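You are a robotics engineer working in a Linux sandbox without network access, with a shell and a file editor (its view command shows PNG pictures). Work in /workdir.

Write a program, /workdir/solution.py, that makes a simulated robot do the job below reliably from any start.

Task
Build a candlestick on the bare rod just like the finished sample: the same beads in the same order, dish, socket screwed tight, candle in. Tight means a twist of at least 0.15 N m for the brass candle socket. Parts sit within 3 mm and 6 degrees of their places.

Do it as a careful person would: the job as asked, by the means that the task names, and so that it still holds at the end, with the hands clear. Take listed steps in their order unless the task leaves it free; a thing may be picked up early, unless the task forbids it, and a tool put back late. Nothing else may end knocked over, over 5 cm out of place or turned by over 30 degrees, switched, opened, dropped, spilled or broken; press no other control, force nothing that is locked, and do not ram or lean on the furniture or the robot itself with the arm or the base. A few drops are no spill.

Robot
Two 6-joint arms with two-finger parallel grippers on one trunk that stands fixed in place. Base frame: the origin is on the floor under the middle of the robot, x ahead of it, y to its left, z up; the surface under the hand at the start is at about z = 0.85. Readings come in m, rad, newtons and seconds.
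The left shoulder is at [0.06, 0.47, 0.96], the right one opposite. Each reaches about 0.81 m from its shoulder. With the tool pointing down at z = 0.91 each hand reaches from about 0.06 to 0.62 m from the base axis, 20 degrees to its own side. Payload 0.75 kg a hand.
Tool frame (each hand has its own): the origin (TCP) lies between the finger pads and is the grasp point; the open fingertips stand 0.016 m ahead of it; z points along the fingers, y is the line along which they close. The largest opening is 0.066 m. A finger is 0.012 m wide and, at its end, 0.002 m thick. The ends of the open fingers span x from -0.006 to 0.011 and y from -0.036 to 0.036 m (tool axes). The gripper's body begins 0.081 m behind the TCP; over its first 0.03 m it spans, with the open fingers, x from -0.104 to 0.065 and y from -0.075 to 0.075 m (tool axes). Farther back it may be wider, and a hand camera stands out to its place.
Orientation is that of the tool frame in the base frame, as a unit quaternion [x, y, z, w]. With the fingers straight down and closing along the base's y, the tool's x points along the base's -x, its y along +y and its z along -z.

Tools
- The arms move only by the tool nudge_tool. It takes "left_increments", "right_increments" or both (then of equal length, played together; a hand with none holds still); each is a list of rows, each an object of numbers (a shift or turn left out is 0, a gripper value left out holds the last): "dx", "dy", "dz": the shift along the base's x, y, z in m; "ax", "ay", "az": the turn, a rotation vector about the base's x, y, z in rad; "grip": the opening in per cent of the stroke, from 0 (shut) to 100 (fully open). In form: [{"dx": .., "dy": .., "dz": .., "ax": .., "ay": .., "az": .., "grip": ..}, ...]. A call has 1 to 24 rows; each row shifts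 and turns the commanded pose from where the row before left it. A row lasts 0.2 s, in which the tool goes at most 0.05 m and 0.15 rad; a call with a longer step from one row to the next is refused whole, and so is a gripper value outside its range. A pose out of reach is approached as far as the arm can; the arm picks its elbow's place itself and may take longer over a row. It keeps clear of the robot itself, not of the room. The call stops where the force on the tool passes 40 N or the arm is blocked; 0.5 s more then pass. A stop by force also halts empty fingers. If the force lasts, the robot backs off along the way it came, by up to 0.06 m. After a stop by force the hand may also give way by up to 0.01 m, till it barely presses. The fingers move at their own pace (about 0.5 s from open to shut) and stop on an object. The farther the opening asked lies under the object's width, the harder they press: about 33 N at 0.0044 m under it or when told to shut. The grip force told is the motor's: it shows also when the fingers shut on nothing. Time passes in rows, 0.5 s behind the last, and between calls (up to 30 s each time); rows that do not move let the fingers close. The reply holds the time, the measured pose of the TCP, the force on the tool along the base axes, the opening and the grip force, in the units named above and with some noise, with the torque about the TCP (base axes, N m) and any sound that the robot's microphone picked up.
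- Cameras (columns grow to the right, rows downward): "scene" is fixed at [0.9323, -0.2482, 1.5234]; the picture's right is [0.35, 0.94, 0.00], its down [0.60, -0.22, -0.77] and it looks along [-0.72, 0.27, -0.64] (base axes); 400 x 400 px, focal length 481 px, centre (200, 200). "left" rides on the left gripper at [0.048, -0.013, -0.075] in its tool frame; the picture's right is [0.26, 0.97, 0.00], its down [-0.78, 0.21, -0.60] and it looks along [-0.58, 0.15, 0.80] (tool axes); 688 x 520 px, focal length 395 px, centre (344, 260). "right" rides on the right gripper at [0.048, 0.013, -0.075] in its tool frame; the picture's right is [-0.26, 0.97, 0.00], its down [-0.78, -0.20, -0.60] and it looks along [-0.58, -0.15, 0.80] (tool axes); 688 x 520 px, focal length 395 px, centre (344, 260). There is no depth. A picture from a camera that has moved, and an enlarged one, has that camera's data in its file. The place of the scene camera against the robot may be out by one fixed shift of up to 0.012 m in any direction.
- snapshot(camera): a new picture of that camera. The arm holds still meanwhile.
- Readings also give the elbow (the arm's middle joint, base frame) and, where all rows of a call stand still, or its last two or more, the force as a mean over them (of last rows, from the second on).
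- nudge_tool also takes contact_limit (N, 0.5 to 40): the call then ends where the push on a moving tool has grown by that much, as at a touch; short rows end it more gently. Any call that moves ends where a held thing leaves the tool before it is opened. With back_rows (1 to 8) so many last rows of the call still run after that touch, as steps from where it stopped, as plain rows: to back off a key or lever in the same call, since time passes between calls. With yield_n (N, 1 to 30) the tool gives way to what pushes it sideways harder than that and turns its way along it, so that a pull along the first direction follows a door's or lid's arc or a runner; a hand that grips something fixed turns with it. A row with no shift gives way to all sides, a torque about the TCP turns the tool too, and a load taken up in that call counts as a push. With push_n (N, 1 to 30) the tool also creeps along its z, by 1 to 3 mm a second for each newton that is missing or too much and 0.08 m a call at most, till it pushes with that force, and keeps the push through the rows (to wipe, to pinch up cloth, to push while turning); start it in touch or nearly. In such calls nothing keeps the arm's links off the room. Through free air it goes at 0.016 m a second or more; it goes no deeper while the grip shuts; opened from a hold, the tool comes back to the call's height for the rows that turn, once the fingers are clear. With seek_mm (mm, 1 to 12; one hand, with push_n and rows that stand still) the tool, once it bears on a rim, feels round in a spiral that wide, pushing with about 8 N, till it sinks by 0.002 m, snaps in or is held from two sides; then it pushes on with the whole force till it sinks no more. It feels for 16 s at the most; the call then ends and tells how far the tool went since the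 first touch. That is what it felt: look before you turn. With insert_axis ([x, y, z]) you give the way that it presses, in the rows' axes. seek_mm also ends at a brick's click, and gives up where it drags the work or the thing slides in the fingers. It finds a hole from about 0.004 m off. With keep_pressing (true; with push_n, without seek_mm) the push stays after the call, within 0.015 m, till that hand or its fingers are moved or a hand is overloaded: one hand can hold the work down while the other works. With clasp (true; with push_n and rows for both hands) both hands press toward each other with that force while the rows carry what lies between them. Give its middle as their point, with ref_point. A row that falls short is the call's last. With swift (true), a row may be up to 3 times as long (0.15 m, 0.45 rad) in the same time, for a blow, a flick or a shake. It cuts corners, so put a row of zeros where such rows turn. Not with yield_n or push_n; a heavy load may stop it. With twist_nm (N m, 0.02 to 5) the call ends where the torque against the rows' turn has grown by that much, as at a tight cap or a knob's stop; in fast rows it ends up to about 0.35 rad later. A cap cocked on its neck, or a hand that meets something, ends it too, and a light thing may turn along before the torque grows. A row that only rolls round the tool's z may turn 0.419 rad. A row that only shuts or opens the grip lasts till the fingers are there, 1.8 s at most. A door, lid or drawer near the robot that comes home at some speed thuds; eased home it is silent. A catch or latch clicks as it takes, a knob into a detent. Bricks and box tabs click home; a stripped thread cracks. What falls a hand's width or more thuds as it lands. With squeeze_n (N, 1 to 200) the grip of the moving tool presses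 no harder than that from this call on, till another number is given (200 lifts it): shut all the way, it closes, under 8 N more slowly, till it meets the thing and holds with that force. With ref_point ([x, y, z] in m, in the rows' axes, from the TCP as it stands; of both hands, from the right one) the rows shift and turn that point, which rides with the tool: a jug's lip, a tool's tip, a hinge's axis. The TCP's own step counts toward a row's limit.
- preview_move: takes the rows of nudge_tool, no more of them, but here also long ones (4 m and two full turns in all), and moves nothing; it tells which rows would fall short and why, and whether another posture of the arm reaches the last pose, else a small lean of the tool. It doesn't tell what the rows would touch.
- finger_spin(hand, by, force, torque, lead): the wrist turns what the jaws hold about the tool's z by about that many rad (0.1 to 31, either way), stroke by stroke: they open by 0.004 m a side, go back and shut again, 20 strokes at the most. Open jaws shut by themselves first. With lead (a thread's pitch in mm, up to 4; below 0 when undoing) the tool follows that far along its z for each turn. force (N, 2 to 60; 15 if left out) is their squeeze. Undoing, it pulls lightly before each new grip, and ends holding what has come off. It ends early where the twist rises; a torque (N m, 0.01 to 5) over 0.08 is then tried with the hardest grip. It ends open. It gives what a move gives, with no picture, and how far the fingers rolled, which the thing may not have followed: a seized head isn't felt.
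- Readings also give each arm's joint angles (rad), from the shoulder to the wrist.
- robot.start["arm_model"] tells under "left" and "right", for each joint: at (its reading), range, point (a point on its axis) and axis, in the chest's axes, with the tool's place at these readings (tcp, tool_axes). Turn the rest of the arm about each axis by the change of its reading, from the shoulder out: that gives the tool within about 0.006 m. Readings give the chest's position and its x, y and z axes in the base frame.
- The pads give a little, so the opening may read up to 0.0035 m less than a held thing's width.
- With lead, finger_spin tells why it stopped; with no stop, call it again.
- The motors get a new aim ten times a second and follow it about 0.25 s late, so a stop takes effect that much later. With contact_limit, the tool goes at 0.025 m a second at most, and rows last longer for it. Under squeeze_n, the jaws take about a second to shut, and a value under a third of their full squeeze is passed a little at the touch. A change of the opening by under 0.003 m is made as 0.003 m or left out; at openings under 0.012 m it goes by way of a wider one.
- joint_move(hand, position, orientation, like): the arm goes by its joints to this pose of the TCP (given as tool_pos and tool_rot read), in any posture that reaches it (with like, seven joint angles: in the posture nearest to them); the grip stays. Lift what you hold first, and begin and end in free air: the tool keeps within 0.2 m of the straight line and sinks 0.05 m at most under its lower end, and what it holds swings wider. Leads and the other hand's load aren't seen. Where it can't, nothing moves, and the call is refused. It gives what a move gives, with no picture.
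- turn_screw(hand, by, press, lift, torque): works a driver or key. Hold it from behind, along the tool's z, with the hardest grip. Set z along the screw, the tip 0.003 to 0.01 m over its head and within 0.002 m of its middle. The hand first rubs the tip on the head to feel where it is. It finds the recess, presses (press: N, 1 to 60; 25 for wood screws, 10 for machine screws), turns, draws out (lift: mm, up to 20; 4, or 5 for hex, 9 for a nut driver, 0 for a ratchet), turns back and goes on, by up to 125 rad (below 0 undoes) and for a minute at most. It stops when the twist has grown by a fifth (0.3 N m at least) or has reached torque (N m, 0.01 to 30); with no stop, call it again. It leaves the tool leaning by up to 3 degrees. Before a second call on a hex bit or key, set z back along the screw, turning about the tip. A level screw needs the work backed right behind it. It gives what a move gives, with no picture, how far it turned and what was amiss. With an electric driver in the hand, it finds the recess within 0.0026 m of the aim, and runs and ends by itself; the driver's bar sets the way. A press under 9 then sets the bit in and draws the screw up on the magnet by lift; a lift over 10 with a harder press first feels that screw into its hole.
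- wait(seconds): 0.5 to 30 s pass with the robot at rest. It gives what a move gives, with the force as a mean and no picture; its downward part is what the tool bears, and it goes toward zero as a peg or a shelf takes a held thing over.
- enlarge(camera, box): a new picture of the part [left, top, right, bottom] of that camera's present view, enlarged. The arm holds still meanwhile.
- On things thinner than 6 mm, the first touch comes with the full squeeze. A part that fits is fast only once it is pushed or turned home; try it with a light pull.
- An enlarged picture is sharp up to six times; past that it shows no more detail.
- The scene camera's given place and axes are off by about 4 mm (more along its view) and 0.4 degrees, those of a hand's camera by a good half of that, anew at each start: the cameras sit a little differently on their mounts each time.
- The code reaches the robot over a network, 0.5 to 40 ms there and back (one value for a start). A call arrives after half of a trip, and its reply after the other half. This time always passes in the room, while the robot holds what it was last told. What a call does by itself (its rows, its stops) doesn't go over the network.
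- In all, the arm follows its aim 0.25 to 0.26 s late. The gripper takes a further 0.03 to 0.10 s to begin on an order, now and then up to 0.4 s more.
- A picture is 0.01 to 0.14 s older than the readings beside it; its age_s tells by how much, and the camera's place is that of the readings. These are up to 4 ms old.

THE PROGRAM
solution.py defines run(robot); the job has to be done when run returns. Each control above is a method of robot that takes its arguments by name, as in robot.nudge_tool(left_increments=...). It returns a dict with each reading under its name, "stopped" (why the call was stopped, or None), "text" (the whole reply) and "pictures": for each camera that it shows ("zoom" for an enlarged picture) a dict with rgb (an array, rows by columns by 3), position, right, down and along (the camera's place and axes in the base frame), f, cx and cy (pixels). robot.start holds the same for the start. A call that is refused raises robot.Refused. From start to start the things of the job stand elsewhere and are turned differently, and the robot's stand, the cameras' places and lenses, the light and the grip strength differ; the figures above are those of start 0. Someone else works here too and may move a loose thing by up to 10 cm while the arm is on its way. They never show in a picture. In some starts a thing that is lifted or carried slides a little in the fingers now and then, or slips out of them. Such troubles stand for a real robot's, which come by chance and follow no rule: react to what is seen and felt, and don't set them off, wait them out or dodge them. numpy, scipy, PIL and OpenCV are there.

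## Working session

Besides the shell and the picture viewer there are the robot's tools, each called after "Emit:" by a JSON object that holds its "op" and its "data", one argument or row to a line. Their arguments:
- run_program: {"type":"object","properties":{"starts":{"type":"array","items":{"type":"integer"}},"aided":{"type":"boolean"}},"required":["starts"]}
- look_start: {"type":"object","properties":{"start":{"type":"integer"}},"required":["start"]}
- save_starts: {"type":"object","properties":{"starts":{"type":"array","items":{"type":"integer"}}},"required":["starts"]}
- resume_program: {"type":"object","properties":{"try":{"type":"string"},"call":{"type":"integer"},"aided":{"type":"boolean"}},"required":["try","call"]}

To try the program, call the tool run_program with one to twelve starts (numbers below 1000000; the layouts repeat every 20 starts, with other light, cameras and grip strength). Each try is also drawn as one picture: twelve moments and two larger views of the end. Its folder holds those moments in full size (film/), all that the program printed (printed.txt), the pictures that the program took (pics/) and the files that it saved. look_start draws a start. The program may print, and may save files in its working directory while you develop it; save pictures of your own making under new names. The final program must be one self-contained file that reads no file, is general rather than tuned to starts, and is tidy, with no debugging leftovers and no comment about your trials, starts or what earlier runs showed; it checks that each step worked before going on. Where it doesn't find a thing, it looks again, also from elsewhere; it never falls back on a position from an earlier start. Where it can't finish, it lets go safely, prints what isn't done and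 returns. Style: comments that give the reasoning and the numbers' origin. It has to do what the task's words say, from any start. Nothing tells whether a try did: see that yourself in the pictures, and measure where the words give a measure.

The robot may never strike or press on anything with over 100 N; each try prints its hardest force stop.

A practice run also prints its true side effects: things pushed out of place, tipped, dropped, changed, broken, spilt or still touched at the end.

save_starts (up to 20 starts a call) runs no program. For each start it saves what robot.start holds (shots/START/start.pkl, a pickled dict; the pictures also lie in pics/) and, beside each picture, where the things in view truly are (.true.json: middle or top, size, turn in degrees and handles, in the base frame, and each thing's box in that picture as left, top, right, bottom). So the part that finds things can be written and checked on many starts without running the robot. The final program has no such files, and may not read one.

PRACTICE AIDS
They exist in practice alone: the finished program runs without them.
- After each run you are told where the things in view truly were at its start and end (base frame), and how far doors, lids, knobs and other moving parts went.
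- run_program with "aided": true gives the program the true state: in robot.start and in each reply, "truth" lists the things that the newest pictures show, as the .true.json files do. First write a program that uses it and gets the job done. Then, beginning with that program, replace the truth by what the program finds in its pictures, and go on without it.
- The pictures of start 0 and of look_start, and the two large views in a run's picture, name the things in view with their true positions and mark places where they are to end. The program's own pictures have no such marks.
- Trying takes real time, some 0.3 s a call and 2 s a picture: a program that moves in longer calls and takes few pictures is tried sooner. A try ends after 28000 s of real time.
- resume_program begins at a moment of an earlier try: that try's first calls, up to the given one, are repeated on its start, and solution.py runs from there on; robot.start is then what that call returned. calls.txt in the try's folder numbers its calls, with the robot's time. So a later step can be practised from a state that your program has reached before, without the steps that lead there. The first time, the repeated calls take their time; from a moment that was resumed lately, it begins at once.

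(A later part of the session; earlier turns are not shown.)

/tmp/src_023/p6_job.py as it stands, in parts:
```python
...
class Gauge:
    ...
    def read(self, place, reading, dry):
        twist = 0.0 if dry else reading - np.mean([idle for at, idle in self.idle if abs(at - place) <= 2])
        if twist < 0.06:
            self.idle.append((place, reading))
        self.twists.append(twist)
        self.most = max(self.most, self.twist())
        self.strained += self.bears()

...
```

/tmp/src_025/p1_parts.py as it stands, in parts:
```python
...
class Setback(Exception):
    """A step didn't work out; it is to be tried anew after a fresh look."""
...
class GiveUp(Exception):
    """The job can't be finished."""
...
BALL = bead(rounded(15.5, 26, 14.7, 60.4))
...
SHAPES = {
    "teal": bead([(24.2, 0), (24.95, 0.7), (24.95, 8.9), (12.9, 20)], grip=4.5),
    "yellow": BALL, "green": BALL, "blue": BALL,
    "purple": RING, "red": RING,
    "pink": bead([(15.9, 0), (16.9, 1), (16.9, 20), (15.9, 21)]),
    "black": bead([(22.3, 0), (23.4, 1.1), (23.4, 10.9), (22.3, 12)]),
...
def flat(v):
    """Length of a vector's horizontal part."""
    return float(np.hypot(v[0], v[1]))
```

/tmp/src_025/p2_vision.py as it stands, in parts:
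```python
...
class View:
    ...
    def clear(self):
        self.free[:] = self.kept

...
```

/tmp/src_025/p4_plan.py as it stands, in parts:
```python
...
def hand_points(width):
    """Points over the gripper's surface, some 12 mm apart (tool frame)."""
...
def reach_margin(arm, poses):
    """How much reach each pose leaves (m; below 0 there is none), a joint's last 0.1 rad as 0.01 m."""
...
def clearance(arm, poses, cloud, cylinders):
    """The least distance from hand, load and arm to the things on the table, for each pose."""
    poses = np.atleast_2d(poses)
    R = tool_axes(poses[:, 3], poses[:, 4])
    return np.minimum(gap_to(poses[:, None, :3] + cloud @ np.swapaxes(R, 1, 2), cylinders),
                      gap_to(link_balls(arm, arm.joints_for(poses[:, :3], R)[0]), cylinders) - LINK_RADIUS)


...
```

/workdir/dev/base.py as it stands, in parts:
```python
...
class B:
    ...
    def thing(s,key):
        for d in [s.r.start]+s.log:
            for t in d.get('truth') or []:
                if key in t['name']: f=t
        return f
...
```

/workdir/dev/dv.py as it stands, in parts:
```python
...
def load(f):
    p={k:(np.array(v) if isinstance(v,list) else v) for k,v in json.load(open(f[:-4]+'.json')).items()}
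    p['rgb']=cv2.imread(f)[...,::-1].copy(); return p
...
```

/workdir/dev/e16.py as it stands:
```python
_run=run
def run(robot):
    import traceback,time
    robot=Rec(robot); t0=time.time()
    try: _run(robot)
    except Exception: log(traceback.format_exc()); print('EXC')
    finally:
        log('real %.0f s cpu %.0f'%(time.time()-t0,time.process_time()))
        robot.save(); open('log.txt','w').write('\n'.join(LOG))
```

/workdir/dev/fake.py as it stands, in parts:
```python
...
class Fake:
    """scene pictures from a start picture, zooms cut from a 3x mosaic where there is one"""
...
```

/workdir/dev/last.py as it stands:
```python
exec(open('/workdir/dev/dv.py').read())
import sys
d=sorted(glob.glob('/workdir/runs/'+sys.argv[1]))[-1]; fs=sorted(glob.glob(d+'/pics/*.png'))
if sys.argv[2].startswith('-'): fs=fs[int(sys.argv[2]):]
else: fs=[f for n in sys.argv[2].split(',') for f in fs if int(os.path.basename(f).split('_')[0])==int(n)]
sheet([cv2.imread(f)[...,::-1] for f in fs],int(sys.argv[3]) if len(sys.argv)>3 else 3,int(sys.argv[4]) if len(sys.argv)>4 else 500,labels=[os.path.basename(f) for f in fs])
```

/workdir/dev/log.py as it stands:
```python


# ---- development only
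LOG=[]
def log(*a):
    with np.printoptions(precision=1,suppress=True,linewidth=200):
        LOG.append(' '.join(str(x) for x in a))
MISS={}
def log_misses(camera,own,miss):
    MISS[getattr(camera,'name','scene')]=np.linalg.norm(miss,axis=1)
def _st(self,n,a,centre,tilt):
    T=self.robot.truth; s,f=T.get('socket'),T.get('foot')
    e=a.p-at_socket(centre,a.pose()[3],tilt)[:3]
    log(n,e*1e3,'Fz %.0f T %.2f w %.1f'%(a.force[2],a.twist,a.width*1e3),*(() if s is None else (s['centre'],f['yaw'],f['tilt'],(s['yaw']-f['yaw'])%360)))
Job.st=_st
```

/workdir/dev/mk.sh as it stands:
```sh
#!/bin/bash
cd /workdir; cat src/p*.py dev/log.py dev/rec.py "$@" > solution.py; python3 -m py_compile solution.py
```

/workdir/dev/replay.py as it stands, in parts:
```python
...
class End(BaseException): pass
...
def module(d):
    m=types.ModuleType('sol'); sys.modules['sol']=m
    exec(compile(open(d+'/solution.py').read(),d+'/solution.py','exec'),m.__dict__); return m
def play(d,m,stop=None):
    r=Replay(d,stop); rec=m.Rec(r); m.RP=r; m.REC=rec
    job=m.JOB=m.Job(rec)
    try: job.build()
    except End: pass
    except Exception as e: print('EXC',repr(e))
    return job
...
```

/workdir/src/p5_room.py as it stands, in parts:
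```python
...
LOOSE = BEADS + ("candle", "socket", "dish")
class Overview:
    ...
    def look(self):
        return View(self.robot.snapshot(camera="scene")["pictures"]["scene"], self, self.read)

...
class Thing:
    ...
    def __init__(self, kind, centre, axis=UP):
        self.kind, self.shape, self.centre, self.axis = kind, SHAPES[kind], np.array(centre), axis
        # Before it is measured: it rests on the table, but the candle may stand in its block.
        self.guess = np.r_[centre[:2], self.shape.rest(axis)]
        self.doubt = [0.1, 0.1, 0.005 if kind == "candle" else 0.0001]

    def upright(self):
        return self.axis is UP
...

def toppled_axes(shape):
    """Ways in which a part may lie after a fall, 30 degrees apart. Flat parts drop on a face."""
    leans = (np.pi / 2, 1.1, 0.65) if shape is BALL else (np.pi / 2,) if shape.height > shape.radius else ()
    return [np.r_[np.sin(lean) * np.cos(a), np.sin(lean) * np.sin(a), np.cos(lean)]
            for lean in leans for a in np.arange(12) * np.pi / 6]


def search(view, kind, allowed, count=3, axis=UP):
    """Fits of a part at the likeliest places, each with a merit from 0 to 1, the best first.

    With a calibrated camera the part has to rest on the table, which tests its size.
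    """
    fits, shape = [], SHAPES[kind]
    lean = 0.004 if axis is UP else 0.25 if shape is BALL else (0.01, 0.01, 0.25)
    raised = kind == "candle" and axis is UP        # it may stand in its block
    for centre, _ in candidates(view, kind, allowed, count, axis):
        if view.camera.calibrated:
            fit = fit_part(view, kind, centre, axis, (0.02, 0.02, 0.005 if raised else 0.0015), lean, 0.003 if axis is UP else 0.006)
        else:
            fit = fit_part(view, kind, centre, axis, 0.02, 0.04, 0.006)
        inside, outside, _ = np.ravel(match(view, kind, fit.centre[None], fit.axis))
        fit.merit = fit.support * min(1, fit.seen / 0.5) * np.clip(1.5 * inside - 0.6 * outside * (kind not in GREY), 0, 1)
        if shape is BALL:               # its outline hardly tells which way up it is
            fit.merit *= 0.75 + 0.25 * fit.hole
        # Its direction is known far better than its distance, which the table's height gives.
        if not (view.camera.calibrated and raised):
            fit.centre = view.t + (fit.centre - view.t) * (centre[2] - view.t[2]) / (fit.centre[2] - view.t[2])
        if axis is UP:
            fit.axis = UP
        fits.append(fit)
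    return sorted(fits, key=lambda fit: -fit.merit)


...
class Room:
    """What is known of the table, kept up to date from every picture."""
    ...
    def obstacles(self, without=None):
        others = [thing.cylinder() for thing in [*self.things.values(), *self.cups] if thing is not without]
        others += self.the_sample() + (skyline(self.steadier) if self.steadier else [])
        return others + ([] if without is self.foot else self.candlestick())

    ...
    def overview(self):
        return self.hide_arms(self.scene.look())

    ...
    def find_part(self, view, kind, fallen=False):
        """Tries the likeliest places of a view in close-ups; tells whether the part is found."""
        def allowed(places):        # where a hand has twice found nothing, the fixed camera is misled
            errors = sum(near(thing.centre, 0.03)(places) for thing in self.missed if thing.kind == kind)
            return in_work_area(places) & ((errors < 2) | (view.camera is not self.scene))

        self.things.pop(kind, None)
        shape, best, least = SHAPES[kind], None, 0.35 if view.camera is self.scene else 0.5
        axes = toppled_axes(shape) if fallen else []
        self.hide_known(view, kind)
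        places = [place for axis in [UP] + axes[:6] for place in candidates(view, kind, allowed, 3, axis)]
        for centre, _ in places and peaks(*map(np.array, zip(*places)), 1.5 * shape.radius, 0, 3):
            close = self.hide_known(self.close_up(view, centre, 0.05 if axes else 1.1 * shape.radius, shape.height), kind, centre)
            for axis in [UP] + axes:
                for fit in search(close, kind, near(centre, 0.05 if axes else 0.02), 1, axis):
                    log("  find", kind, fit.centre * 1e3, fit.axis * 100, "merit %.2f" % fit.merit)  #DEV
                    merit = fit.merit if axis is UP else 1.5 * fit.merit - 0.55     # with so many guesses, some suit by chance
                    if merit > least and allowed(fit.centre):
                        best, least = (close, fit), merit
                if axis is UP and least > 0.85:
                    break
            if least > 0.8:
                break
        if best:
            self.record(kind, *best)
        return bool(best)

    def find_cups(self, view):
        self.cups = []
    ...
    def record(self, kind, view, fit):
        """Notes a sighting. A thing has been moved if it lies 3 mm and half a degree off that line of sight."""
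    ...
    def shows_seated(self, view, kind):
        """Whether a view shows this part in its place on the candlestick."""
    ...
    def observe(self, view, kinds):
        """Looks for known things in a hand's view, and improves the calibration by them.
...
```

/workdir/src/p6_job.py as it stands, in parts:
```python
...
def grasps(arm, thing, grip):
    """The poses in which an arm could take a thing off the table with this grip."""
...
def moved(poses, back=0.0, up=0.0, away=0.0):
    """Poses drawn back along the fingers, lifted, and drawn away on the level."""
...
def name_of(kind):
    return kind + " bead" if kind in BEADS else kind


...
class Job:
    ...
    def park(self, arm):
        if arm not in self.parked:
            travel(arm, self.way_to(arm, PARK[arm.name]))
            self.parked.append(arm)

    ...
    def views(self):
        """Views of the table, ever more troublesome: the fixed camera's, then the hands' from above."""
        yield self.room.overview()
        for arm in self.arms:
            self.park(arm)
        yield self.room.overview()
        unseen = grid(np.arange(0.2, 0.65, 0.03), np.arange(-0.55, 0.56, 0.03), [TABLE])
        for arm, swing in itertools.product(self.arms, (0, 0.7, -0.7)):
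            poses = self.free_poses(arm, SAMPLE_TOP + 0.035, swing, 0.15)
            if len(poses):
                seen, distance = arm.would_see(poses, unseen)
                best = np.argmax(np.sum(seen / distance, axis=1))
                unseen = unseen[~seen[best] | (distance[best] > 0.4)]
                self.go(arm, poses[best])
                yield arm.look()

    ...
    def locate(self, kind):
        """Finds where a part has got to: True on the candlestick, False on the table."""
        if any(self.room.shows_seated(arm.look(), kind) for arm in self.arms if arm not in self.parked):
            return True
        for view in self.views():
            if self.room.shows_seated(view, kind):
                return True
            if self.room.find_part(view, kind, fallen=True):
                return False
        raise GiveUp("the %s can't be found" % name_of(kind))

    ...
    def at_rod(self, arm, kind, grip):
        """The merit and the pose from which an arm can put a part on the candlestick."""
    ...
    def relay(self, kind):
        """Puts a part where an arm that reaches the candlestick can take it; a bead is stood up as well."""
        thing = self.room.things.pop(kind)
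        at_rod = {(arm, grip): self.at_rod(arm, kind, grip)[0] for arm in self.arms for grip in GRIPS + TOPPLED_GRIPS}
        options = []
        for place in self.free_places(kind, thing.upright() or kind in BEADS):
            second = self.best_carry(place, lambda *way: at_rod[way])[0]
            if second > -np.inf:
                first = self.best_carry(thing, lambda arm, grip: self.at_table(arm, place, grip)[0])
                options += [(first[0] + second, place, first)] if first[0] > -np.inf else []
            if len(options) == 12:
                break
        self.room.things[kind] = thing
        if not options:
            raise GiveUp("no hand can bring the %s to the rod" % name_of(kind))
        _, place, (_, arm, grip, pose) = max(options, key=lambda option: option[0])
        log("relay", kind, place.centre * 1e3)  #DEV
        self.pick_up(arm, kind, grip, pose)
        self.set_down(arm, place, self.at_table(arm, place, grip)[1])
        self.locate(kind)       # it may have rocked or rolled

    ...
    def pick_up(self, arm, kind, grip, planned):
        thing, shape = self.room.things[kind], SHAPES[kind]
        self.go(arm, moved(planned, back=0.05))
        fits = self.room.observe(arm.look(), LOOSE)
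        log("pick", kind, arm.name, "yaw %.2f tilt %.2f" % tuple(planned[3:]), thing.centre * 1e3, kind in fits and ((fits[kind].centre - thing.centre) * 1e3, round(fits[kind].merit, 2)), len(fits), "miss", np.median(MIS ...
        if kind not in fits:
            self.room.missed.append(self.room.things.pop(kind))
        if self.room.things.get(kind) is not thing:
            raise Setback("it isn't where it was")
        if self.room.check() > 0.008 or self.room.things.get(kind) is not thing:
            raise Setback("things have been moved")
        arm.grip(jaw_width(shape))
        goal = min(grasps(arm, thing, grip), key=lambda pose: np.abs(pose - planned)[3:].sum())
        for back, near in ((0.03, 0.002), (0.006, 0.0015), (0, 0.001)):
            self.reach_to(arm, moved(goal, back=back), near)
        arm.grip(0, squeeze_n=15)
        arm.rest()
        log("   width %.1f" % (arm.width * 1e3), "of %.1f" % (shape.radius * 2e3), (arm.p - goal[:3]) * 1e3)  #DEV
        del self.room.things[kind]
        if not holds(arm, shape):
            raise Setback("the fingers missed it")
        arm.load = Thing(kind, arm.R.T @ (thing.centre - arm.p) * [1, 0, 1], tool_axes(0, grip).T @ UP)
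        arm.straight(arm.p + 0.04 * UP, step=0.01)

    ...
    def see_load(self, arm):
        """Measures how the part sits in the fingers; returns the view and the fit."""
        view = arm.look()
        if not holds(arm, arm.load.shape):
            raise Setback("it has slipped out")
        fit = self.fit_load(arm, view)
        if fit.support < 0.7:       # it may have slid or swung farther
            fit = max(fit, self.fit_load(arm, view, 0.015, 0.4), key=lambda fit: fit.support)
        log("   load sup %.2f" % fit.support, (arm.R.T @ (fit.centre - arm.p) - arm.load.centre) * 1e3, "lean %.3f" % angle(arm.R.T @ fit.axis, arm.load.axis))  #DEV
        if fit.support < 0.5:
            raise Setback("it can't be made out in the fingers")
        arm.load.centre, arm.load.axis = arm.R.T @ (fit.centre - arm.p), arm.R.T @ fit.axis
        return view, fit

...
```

View /workdir/runs/028_start16/film.png

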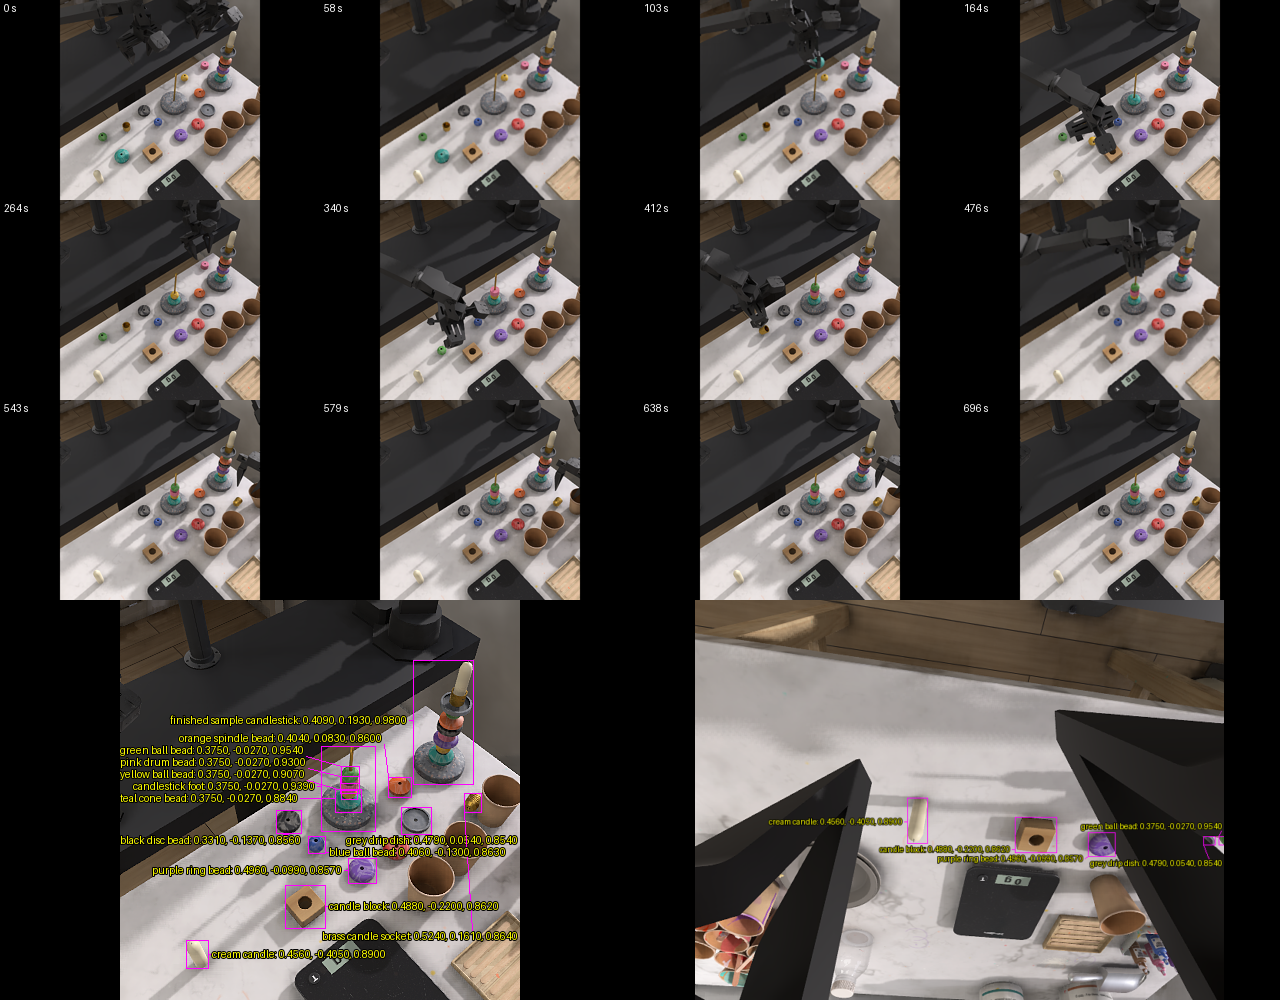

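```bash
cd /workdir; cat dev/dv.py dev/replay.py dev/t1.py dev/fake.py; ls shots | head -50
```

```text
import sys,glob,json,pickle,os
import numpy as np,cv2
np.set_printoptions(precision=1,suppress=True,linewidth=220)
for _f in sorted(glob.glob('/workdir/src/p*.py')): exec(compile(open(_f).read(),_f,'exec'))
exec(open('/workdir/dev/log.py').read())
def load(f):
    p={k:(np.array(v) if isinstance(v,list) else v) for k,v in json.load(open(f[:-4]+'.json')).items()}
    p['rgb']=cv2.imread(f)[...,::-1].copy(); return p
def nview(p,white):
    R=Rotation.from_matrix(np.c_[p['right'],p['down'],p['along']]).as_matrix()
    v=View(p,white,np.array(p['position']),R); v.img=p['rgb'].copy(); return v
def draw(v,kind,c,a,col=(255,0,0),img=None):
    X,N,S=model_edges(v,SHAPES[kind] if isinstance(kind,str) else kind,c,a,True)
    for u in v.project(X): cv2.circle(v.img if img is None else img,tuple(np.clip(u*16,-1e6,1e6).astype(int)),14,col,-1,cv2.LINE_AA,4)
def sheet(ims,cols,w,name='/workdir/dev/m.png',labels=None):
    ims=[cv2.resize(i,(w,int(i.shape[0]*w/i.shape[1])),interpolation=cv2.INTER_AREA if i.shape[1]>w else cv2.INTER_CUBIC) for i in ims]
    h=max(i.shape[0] for i in ims); m=np.zeros((h*((len(ims)+cols-1)//cols),w*cols,3),np.uint8)
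    for k,i in enumerate(ims):
        if labels: cv2.putText(i,str(labels[k]),(3,13),0,0.45,(0,0,0),3); cv2.putText(i,str(labels[k]),(3,13),0,0.45,(255,255,0),1)
        m[h*(k//cols):h*(k//cols)+i.shape[0],w*(k%cols):w*(k%cols+1)]=i
    cv2.imwrite(name,m[...,::-1])
KEY={'teal':'teal','yellow':'yellow','green':'green','blue':'blue ball','purple':'purple','red':'red ring','pink':'pink','black':'black disc','orange':'orange','dish':'drip dish','socket':'socket','candle':'cream candle','foot':'candlestick foot','sample':'sample','block':'candle block'}
def truth_of(things):
    T={}
    for t in things:
        for k,n in KEY.items():
            if n in t['name'] and 'centre' in t: T[k]=np.array(t['centre'])
    return T
def shot_truth(s):
    th=[]
    for c in('scene','left','right'): th+=json.load(open(f'/workdir/shots/{s%20}/pics/000_{c}.true.json'))['things']
    return truth_of(th)
class _Cam:
    def __init__(s,o): s.white=o['white']; s.o=o; s.calibrated=True
    def camera_pose(s,*a): return s.o['t'],s.o['R']
def oview(o):
    rgb=cv2.imread(o['file'])[...,::-1].copy()
    v=View(dict(rgb=rgb,f=o['f'],cx=o['c'][0]+.5,cy=o['c'][1]+.5),_Cam(o),(None,None)); v.img=rgb.copy()
    v.free=np.unpackbits(o['free'])[:v.free.size].reshape(v.free.shape).astype(np.float32); v.keep(); return v
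def crop(v,c,r,img=None):
    u=v.project(c); h=int(v.f*r/v.depth(c)); img=v.img if img is None else img
    M=np.float32([[200/h,0,200-200/h*u[0]],[0,200/h,200-200/h*u[1]]])
    return cv2.warpAffine(img,M,(400,400),flags=cv2.INTER_CUBIC),M
def shown(v,kind,fits,r=0.03,img=None):
    im,M=crop(v,fits[0][0],r,img)
    for (c,a),col in zip(fits,[(255,0,255),(0,255,255),(0,255,0)]):
        X,N,S=model_edges(v,SHAPES[kind],c,a,True)
        for u in v.project(X)@M[:,:2].T+M[:,2]: cv2.circle(im,tuple(np.clip(u*16,-1e6,1e6).astype(int)),16,col,-1,cv2.LINE_AA,4)
    return im
"""Replays a recorded try through the solution.py saved with it."""
import sys,glob,json,pickle,os,types,copy
import numpy as np,cv2
np.set_printoptions(precision=1,suppress=True,linewidth=220)
class End(BaseException): pass
class Replay:
    class Refused(Exception): pass
    def __init__(s,d,stop=None):
        s.d=d; D=pickle.load(open(d+'/log.pkl','rb')); s.L=D['log']; s.start=D['start']; s.i=0; s.stop=stop
        fs=sorted(glob.glob(d+'/pics/*.png'),key=lambda f:int(os.path.basename(f).split('_')[0]))
        s.fs=[f for f in fs if int(os.path.basename(f).split('_')[0])>0]; s.k=0; s.file=None
    def __getattr__(s,name):
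        def g(**k):
            if s.i>=len(s.L) or s.i==s.stop: raise End()
            r=dict(s.L[s.i]); s.i+=1
            if r['call']!=name: print('DIVERGED',s.i,r['call'],name); raise End()
            if name in('snapshot','enlarge'):
                r['pictures']={}
                for c,p in r['pics'].items():
                    s.file=s.fs[s.k]; s.k+=1; assert s.file.endswith(c+'.png'),(s.file,c,s.i)
                    r['pictures'][c]=dict(p,rgb=cv2.imread(s.file)[...,::-1].copy())
            return r
        return g
def module(d):
    m=types.ModuleType('sol'); sys.modules['sol']=m
    exec(compile(open(d+'/solution.py').read(),d+'/solution.py','exec'),m.__dict__); return m
def play(d,m,stop=None):
    r=Replay(d,stop); rec=m.Rec(r); m.RP=r; m.REC=rec
    job=m.JOB=m.Job(rec)
    try: job.build()
    except End: pass
    except Exception as e: print('EXC',repr(e))
    return job
if __name__=='__main__':
    d='/workdir/runs/'+sys.argv[1]; m=module(d); play(d,m)
    old=open(d+'/log.txt').read().split('\n'); n=0
    for a,b in zip(m.LOG,old):
        if a!=b: print(a);print(b);break
        n+=1
    print(n,len(old),m.RP.i,len(m.RP.L))
import sys,glob,pickle,numpy as np,os,re,cv2
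def series(d):
    D=pickle.load(open(d+'/log.pkl','rb')); T={}; out=[]; last=None; rel=0
    for r in D['log']:
        for t in r.get('truth') or []:
            if 'socket' in t['name']: T['s']=t
            if 'candlestick foot' in t['name']: T['f']=t
        if 's' not in T or 'left_tool_pos' not in r: continue
        s,f=T['s'],T['f']
        if np.hypot(s['centre'][0]-f['centre'][0],s['centre'][1]-f['centre'][1])<0.012 and 1.02<s['centre'][2]<1.0405:
            a=s['yaw']-f['yaw']
            if last is not None: rel-=((a-last+200)%360-200)
            last=a
            h=min(('left','right'),key=lambda h:np.linalg.norm(np.array(r[h+'_tool_pos'])-s['centre']))
            rows=r['args'].get(h+'_increments',[])
            turning=r[h+'_grasp_force']>8 and sum(x.get('az',0) for x in rows)<-0.05
            out.append((r['n'],rel,r[h+'_wrist_torque'][2],turning,f['yaw'],f['tilt'],s['centre'][2],r[h+'_ft_force'][2],r[h+'_grasp_force']))
    return np.array(out)
if __name__=='__main__':
    ds=sorted(sum([glob.glob('/workdir/runs/'+a+'*') for a in sys.argv[1:]],[])); ims=[]
    for d in ds:
        S=series(d)
        if len(S)<20: continue
        im=np.full((260,800,3),255,np.uint8); P=lambda x,y:(int((x-1700)*1.2),int(230-y*500))
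        for y in (0,.1,.15,.2,.3,.4): cv2.line(im,P(1700,y),P(2400,y),(200,200,200) if y!=.15 else (0,200,0)); cv2.putText(im,str(y),P(1700,y),0,.35,(0,0,0))
        for x in range(1800,2400,90): cv2.line(im,P(x,0),P(x,.45),(200,200,200)); cv2.putText(im,str(x),P(x,-.04),0,.35,(0,0,0))
        for r in S[S[:,3]>0]: cv2.circle(im,P(r[1],r[2]),3,(0,0,255) if r[5]>1 else (255,0,0),-1)
        cv2.putText(im,os.path.basename(d)+' end %d grip %.0f'%(S[-1,1],S[:,8].max()),(40,15),0,.5,(0,0,0)); ims.append(im)
    if len(ims)%2: ims.append(ims[0]*0)
    cv2.imwrite('/workdir/dev/m.png',np.vstack([np.hstack(ims[i:i+2]) for i in range(0,len(ims),2)]))
exec(open('/workdir/dev/dv.py').read())
np.set_printoptions(precision=2,suppress=True,linewidth=220)
import time
class Fake:
    """scene pictures from a start picture, zooms cut from a 3x mosaic where there is one"""
    def __init__(s,n):
        f=f'/workdir/runs/010_start{n}/mosaic.pkl'; s.n=0
        if os.path.exists(f):
            M=pickle.load(open(f,'rb')); s.start=M['start']; big=M['pic']['rgb'].astype(np.float32); sm=s.start['pictures']['scene']['rgb']
            up=cv2.resize(sm,(1200,1200)).astype(np.float32)
            for y in(0,400,800):
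                for x in(0,400,800):
                    t=big[y:y+400,x:x+400]; t*=np.median((up[y:y+400,x:x+400]+1)/(t+1))
            s.big=np.clip(big,0,255).astype(np.uint8)
        else:
            s.start=pickle.load(open(f'/workdir/shots/{n}/start.pkl','rb')); s.big=cv2.resize(s.start['pictures']['scene']['rgb'],(1200,1200),interpolation=cv2.INTER_CUBIC)
    def snapshot(s,camera): return {'pictures':{camera:s.start['pictures'][camera]}}
    def enlarge(s,camera,box):
        s.n+=1; p=s.start['pictures']['scene']; k=400/(box[2]-box[0])
        M=np.array([[3/k,0,box[0]*3+1.5/k-.5],[0,3/k,box[1]*3+1.5/k-.5]])
        return {'pictures':{'zoom':dict(p,rgb=cv2.warpAffine(s.big,M,(400,400),flags=cv2.INTER_CUBIC|cv2.WARP_INVERSE_MAP),f=p['f']*k,cx=(p['cx']-box[0])*k,cy=(p['cy']-box[1])*k)}}
MOS=[20,21,27,28,29,34,35,36,38,39]
0
1
10
11
12
13
14
15
16
17
18
19
2
3
4
5
6
7
8
9
```

```bash
cd /workdir; python3 - <<'E'
import pickle,numpy as np
D=pickle.load(open('runs/028_start16/log.pkl','rb'))
for t in D['start']['truth']: print(t['name'],t.get('centre'),t.get('size'))
L=D['log']
for r in L[428:445]:
    print(r['n'],r['call'],np.round(r.get('left_tool_pos',[0]),3),r.get('stopped'),[(t['name'][:10],t['centre']) for t in r.get('truth') or [] if 'cup' in t['name']])
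E
```

```text
candlestick foot [0.375, -0.027, 0.939] [0.104, 0.104, 0.178]
teal cone bead [0.43, -0.305, 0.86] [0.05, 0.05, 0.02]
yellow ball bead [0.309, 0.089, 0.863] [0.031, 0.031, 0.026]
purple ring bead [0.496, -0.099, 0.857] [0.049, 0.049, 0.015]
pink drum bead [0.31, 0.205, 0.861] [0.034, 0.034, 0.021]
black disc bead [0.331, -0.137, 0.856] [0.047, 0.047, 0.012]
orange spindle bead [0.404, 0.083, 0.86] [0.044, 0.044, 0.02]
green ball bead [0.332, -0.318, 0.863] [0.031, 0.031, 0.026]
grey drip dish [0.479, 0.054, 0.855] [0.056, 0.056, 0.009]
cream candle [0.456, -0.405, 0.89] [0.021, 0.021, 0.08]
brass candle socket [0.353, -0.232, 0.865] [0.028, 0.028, 0.03]
finished sample candlestick [0.409, 0.193, 0.98] [0.104, 0.104, 0.26]
blue ball bead [0.406, -0.13, 0.863] [0.031, 0.031, 0.026]
red ring bead [0.502, -0.02, 0.857] [0.049, 0.049, 0.015]
candle block [0.488, -0.22, 0.862] [0.05, 0.05, 0.024]
clean paper cup [0.6, 0.14, 0.892] [0.075, 0.073, 0.083]
429 enlarge [0] None [('clean pape', [0.6, -0.05, 0.892])]
430 enlarge [0] None [('clean pape', [0.6, -0.05, 0.892])]
431 wait [0.209 0.365 1.142] None [('clean pape', [0.6, -0.05, 0.892])]
432 nudge_tool [0.209 0.365 1.142] None [('clean pape', [0.6, -0.05, 0.892])]
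433 snapshot [0] None [('clean pape', [0.6, -0.05, 0.892])]
434 nudge_tool [0.209 0.365 1.142] None []
435 nudge_tool [0.543 0.204 0.985] None [('clean pape', [0.59, 0.235, 0.892]), ('clean pape', [0.664, 0.18, 0.892]), ('clean pape', [0.59, 0.045, 0.892])]
436 nudge_tool [0.52  0.191 0.925] None [('clean pape', [0.579, 0.223, 0.897]), ('clean pape', [0.664, 0.18, 0.892]), ('clean pape', [0.59, 0.045, 0.892])]
437 wait [0.52  0.191 0.924] None [('clean pape', [0.578, 0.223, 0.898]), ('clean pape', [0.664, 0.18, 0.892]), ('clean pape', [0.59, 0.045, 0.892])]
438 snapshot [0] None [('clean pape', [0.578, 0.223, 0.898]), ('clean pape', [0.664, 0.18, 0.892]), ('clean pape', [0.59, 0.045, 0.892])]
439 snapshot [0] None [('clean pape', [0.578, 0.223, 0.898]), ('clean pape', [0.664, 0.18, 0.892]), ('clean pape', [0.59, 0.045, 0.892])]
440 nudge_tool [0.52  0.192 0.922] None [('clean pape', [0.577, 0.222, 0.898]), ('clean pape', [0.664, 0.18, 0.892]), ('clean pape', [0.59, 0.045, 0.892])]
441 nudge_tool [0.532 0.185 0.906] None [('clean pape', [0.581, 0.218, 0.89]), ('clean pape', [0.664, 0.18, 0.892]), ('clean pape', [0.59, 0.045, 0.892])]
442 nudge_tool [0.534 0.188 0.912] None [('clean pape', [0.583, 0.218, 0.894]), ('clean pape', [0.664, 0.18, 0.892]), ('clean pape', [0.59, 0.045, 0.892])]
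443 nudge_tool [0.528 0.187 0.91 ] stopped in row 6 (left hand): the force on the tool passed its limit at 45 N (the readings are from after the stop); the commanded pose is now the measured one [('clean pape', [0.58, 0.215, 0.892]), ('clean pape', [0.664, 0.18, 0.892]), ('clean pape', [0.59, 0.045, 0.892])]
444 wait [0.53  0.188 0.912] None [('clean pape', [0.58, 0.216, 0.893]), ('clean pape', [0.664, 0.18, 0.892]), ('clean pape', [0.59, 0.045, 0.892])]
445 nudge_tool [0.53  0.188 0.913] None [('clean pape', [0.586, 0.218, 0.894]), ('clean pape', [0.664, 0.18, 0.892]), ('clean pape', [0.59, 0.045, 0.892])]
```

```bash
cd /workdir; cat > dev/k2.py <<'E'
exec(open('/workdir/dev/fake.py').read())
for s in range(20):
    r=Fake(s); room=Room(r); v=room.scene.look()
    th=[]
    for c in('scene','left','right'): th+=json.load(open(f'/workdir/shots/{s}/pics/000_{c}.true.json'))['things']
    room.find_cups(v)
    T={tuple(t['centre'][:2]) for t in th if 'cup' in t['name']}
    parts=[t for t in th if any(k in t['name'] for k in('bead','socket','dish','cream')) ]
    out=[]
    for c in sorted(T,key=lambda c:c[1]):
        d=min([flat(np.array(c)-k.centre[:2]) for k in room.cups]+[9]); 
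        nearest=min(flat(np.array(c)-t['centre'][:2]) for t in parts)
        out.append('%s %s near %.0f'%(c,'ok%.0f'%(d*1e3) if d<.03 else 'MISSED',nearest*1e3))
    print(s,len(room.cups),' | '.join(out))
    if s==0: print({t['name']:(t.get('centre'),t.get('size')) for t in th if not any(k in t['name'] for k in('bead','socket','dish','cream'))})
E
python3 dev/k2.py
```

```text
0 3 (0.55, 0.19) ok9 near 122 | (0.54, 0.285) MISSED near 180
{'candlestick foot': ([0.35, 0.022, 0.939], [0.104, 0.104, 0.178]), 'finished sample candlestick': ([0.405, 0.256, 0.98], [0.104, 0.104, 0.26]), 'clean paper cup': ([0.55, 0.19, 0.892], [0.075, 0.073, 0.083]), 'candle block': ([0.438, -0.17, 0.862], [0.05, 0.05, 0.024])}
1 3 (0.55, 0.05) ok5 near 102
2 3 (0.55, 0.0) ok20 near 102
3 4 (0.65, -0.1) ok8 near 102
4 3 (0.55, -0.05) ok7 near 102
5 3 (0.59, 0.235) MISSED near 177
6 4 (0.64, 0.145) ok11 near 109
7 4 
8 4 (0.59, 0.235) ok7 near 189
9 4 (0.55, 0.24) ok11 near 119 | (0.54, 0.335) ok12 near 169
10 3 (0.55, 0.19) ok8 near 141
11 4 (0.59, 0.335) ok13 near 193
12 4 (0.54, 0.045) ok5 near 109
13 3 (0.55, -0.1) ok4 near 102
14 4 (0.59, 0.335) ok12 near 203
15 4 (0.54, 0.045) ok2 near 109
16 3 (0.6, 0.14) ok5 near 148
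17 3 (0.6, 0.05) ok1 near 102
18 4 (0.6, -0.05) ok5 near 102
19 4 (0.54, 0.045) ok3 near 109
```

```bash
cd /workdir; cat > dev/k3.py <<'E'
exec(open('/workdir/dev/replay.py').read().split("if __name__")[0])
d='/workdir/runs/028_start9'; m=module(d)
m.Job.mount=m._m
def rel(self,kind):
    th=self.room.things[kind]; print(kind,th.centre*1e3,th.axis*100,'foot',self.room.foot.centre*1e3)
    for arm in self.arms:
        for g in (1.1,1.25,1.4,1.55,1.9,2.2,-.8,-1,-1.3,-1.55,-1.9,-2.05):
            P=m.grasps(arm,th,g); P=P[(P[:,4]>-.5)&(P[:,4]<.85)]
            if len(P):
                st=[m.moved(P,back=b) for b in(0,.015,.03,.05)]+[m.moved(P,up=.04)]
                print(arm.name,g,P[0,3:].round(2)*100,'reach',np.array([m.reach_margin(arm,s)[0] for s in st])*1e3,'gap',np.array([m.clearance(arm,s,m.hand_points(.041),self.room.obstacles(without=th))[0] for s in st])*1e3, 'rod %.2f'%self.at_rod(arm,kind,g)[0])
    raise End()
m.Job.relay=rel
play(d,m)
E
time python3 dev/k3.py
```

```text
candle [668.6  14.  890. ] [  0.   0. 100.] foot [294.6 100.3 862. ]
real	0m19.237s
user	0m18.474s
sys	0m1.434s
```

```bash
cd /workdir; grep -n -A60 "DROP candle" runs/028_start9/log.txt | cut -c1-120 | awk 'NR<6 || /merit 0.[5-9]/'; python3 dev/last.py '028_start9' -6 3 420
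```

```text
160:DROP candle [0.335, -0.079, 0.861] 90
161-SETBACK put_on ('candle',) dropped 341
162-   seated sup 0.00 seen 0.00 inside 0.00 [0. 0. 0.] lean 0.000
163-   seated sup 0.22 seen 1.00 inside 0.00 [-0. -0.  0.] lean 0.000
164-  find candle [668.6  14.  890. ] [  0.   0. 100.] merit 0.38
```

View /workdir/dev/m.png

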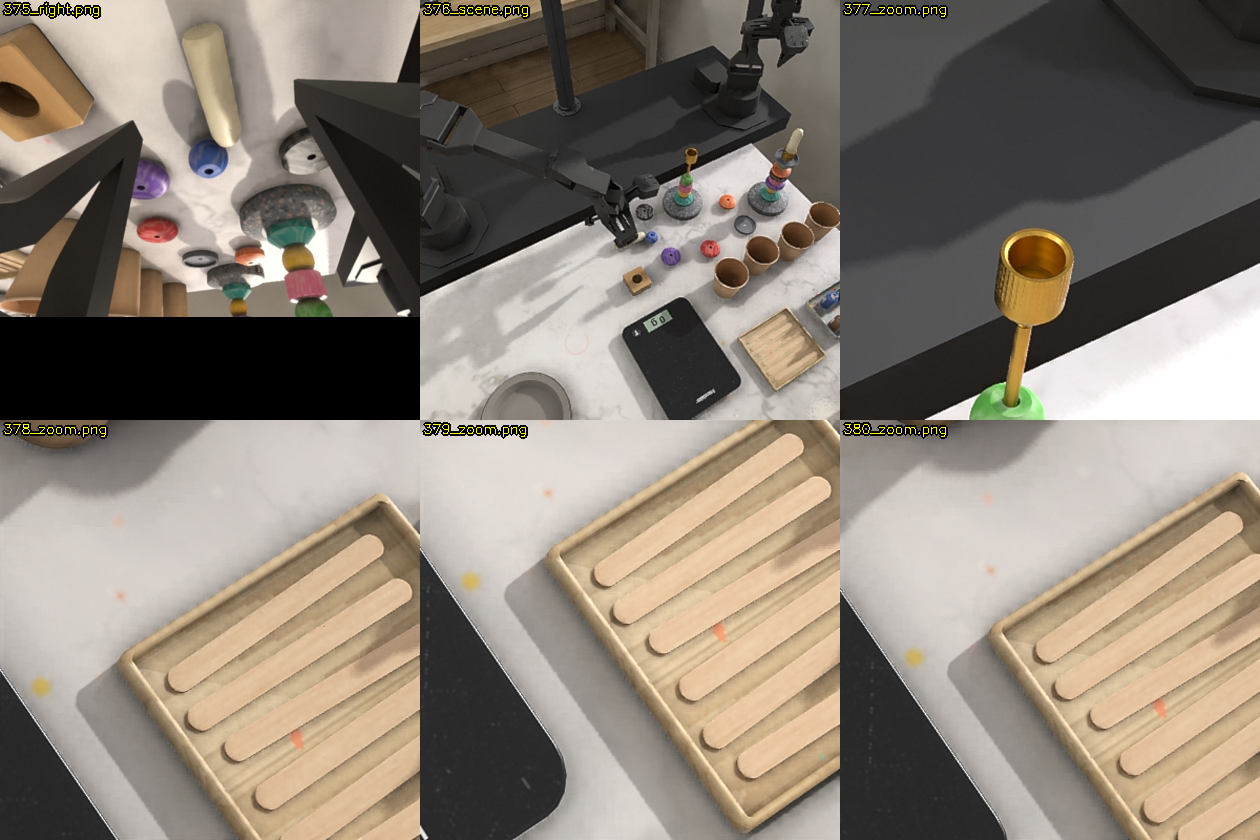

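```bash
cd /workdir; cp -r src /tmp/src_028; python3 - <<'E'
import re
def sub(f,a,b):
    s=open(f).read(); assert s.count(a)==1,(f,a,s.count(a)); open(f,'w').write(s.replace(a,b))
R='src/p5_room.py'; J='src/p6_job.py'
sub(R,'''        self.doubt = [0.1, 0.1, 0.005 if kind == "candle" else 0.0001]
''','''        self.doubt = [0.1, 0.1, 0.005 if kind == "candle" else 0.0001]
        self.unsure = False     # it may have fallen over, and has been seen only from afar
''')
sub(R,'''    leans = (np.pi / 2, 1.1, 0.65) if shape is BALL else (np.pi / 2,) if shape.height > shape.radius else ()
''','''    leans = [np.pi / 2] if shape.height > shape.radius else []
    leans += [1.1, 0.65] if shape is BALL else [0.9] if shape is SHAPES["socket"] else []     # 0.9: on its cone
''')
sub(R,'''            self.record(kind, *best)
        return bool(best)
''','''            self.record(kind, *best)
            self.things[kind].unsure = bool(axes) and view.camera is self.scene
        return bool(best)
''')
sub(J,'''        yield self.room.overview()
        for arm in self.arms:
            self.park(arm)
''','''        for arm in self.arms:
            self.park(arm)
''')
sub(J,'''            return True
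        for view in self.views():
            if self.room.shows_seated(view, kind):
''','''            return True
        if self.room.shows_seated(self.room.overview(), kind):
            return True
        for view in self.views():
            if self.room.shows_seated(view, kind):
''')
sub(J,'''        self.room.things[kind] = thing
        if not options:
            raise GiveUp("no hand can bring the %s to the rod" % name_of(kind))
''','''        if not options:         # it may be something else that looks like it, so the search goes on elsewhere
            self.room.missed += [thing, thing]
            raise Setback("no hand can bring the %s to the rod" % name_of(kind))
        self.room.things[kind] = thing
''')
sub(J,'''        fits = self.room.observe(arm.look(), LOOSE)
        log("pick"''','''        view = arm.look()
        fits = self.room.observe(view, LOOSE)
        log("pick"''')
sub(J,'''            self.room.missed.append(self.room.things.pop(kind))
''','''            self.room.missed.append(self.room.things.pop(kind))
        if thing.unsure and (kind not in fits or fits[kind].merit < 0.8):
            self.room.find_part(view, kind, fallen=True)
''')
E
cat > dev/k4.py <<'E'
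exec(open('/workdir/dev/replay.py').read().split("if __name__")[0])
import importlib
d='/workdir/runs/'+sys.argv[1]; m=module(d); want=sys.argv[2]
src=open('/workdir/src/p5_room.py').read()
new=src[src.index('def toppled_axes'):src.index('def search')]
ob=m.Room.observe; N=[0]
def o(self,view,kinds):
    if want in m.DROPPED and len(kinds)>9:
        exec(new,m.__dict__); m.LOG.clear()
        import time; t=time.time()
        self.find_part(view,want,True); print('\n'.join(l for l in m.LOG if float(l[-4:])>.6)); th=self.things[want]; print('=>',th.centre*1e3,th.axis*100,m.REC.truth[want],time.time()-t); raise End()
    return ob(self,view,kinds)
m.Room.observe=o
play(d,m)
E
python3 dev/k4.py 028_start16 socket & python3 dev/k4.py 028_start7 socket & python3 dev/k4.py 028_start9 socket; wait
```

```text
  find socket [306.6 -97.3 863.8] [ 67.1 -74.1   0.3] merit 0.94
  find socket [306.6 -97.4 863.8] [ 67.6 -73.7   0.3] merit 0.94
  find socket [306.4 -97.3 866.1] [ 53.  -57.7  62.2] merit 0.68
  find socket [306.8 -96.9 866.1] [ 60.8 -49.4  62.2] merit 0.65
=> [306.6 -97.3 863.8] [ 67.1 -74.1   0.3] {'name': 'brass candle socket', 'centre': [0.313, -0.099, 0.864], 'size': [0.028, 0.028, 0.03], 'yaw': -128.0, 'tilt': 87, 'foot_top_z': [0.846, 0.881]} 1.397045373916626
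  find socket [ 359.6 -245.6  863.8] [49.5 86.9  0. ] merit 0.61
  find socket [ 359.4 -245.4  863.8] [37.4 92.7  0. ] merit 0.63
  find socket [ 358.8 -248.   866.1] [43.3 65.3 62.1] merit 0.98
  find socket [ 358.8 -248.   866.1] [42.3 66.  62.1] merit 0.98
  find socket [ 358.7 -248.1  866.1] [41.2 66.7 62.1] merit 1.00
=> [ 358.7 -248.1  866.1] [41.2 66.7 62.1] {'name': 'brass candle socket', 'centre': [0.357, -0.247, 0.866], 'size': [0.028, 0.028, 0.03], 'yaw': -42.0, 'tilt': 53, 'foot_top_z': [0.844, 0.889]} 0.6748344898223877
  find socket [ 492.7 -344.6  863.8] [100.    0.8   0.2] merit 0.94
  find socket [ 493.5 -344.4  863.8] [-100.     3.2    0. ] merit 0.61
  find socket [ 494.9 -342.9  863.8] [  -1.4 -100.    -0.1] merit 0.72
  find socket [ 497.  -344.4  866.1] [-78.3   2.   62.2] merit 0.70
=> [ 492.7 -344.6  863.8] [100.    0.8   0.2] {'name': 'brass candle socket', 'centre': [0.493, -0.343, 0.864], 'size': [0.028, 0.028, 0.03], 'yaw': -95.0, 'tilt': 87, 'foot_top_z': [0.845, 0.883]} 0.7879564762115479
```

```bash
cd /workdir; python3 - <<'E'
def sub(f,a,b):
    s=open(f).read(); assert s.count(a)==1,(f,a,s.count(a)); open(f,'w').write(s.replace(a,b))
J='src/p6_job.py'
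sub(J,'''then the hands' from above."""
        for arm in self.arms:
''','''then the hands' from above."""
        yield self.room.overview()
        for arm in self.arms:
''')
sub(J,'''        if self.room.shows_seated(self.room.overview(), kind):
            return True
        for view in self.views():
            if self.room.shows_seated(view, kind):
                return True
            if self.room.find_part(view, kind, fallen=True):
''','''        for count, view in enumerate(self.views()):
            if self.room.shows_seated(view, kind):
                return True
            if count and self.room.find_part(view, kind, fallen=True):      # in the first, a hand may hide it
''')
E
diff -r /tmp/src_028 src; dev/mk.sh dev/e16.py
```

```text
diff -r /tmp/src_028/p5_room.py src/p5_room.py
47a48
>         self.unsure = False     # it may have fallen over, and has been seen only from afar
78c79,80
<     leans = (np.pi / 2, 1.1, 0.65) if shape is BALL else (np.pi / 2,) if shape.height > shape.radius else ()
---
>     leans = [np.pi / 2] if shape.height > shape.radius else []
>     leans += [1.1, 0.65] if shape is BALL else [0.9] if shape is SHAPES["socket"] else []     # 0.9: on its cone
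364a367
>             self.things[kind].unsure = bool(axes) and view.camera is self.scene
diff -r /tmp/src_028/p6_job.py src/p6_job.py
213c213
<         for view in self.views():
---
>         for count, view in enumerate(self.views()):
216c216
<             if self.room.find_part(view, kind, fallen=True):
---
>             if count and self.room.find_part(view, kind, fallen=True):      # in the first, a hand may hide it
318a319,321
>         if not options:         # it may be something else that looks like it, so the search goes on elsewhere
>             self.room.missed += [thing, thing]
>             raise Setback("no hand can bring the %s to the rod" % name_of(kind))
320,321d322
<         if not options:
<             raise GiveUp("no hand can bring the %s to the rod" % name_of(kind))
340c341,342
<         fits = self.room.observe(arm.look(), LOOSE)
---
>         view = arm.look()
>         fits = self.room.observe(view, LOOSE)
343a346,347
>         if thing.unsure and (kind not in fits or fits[kind].merit < 0.8):
>             self.room.find_part(view, kind, fallen=True)
```

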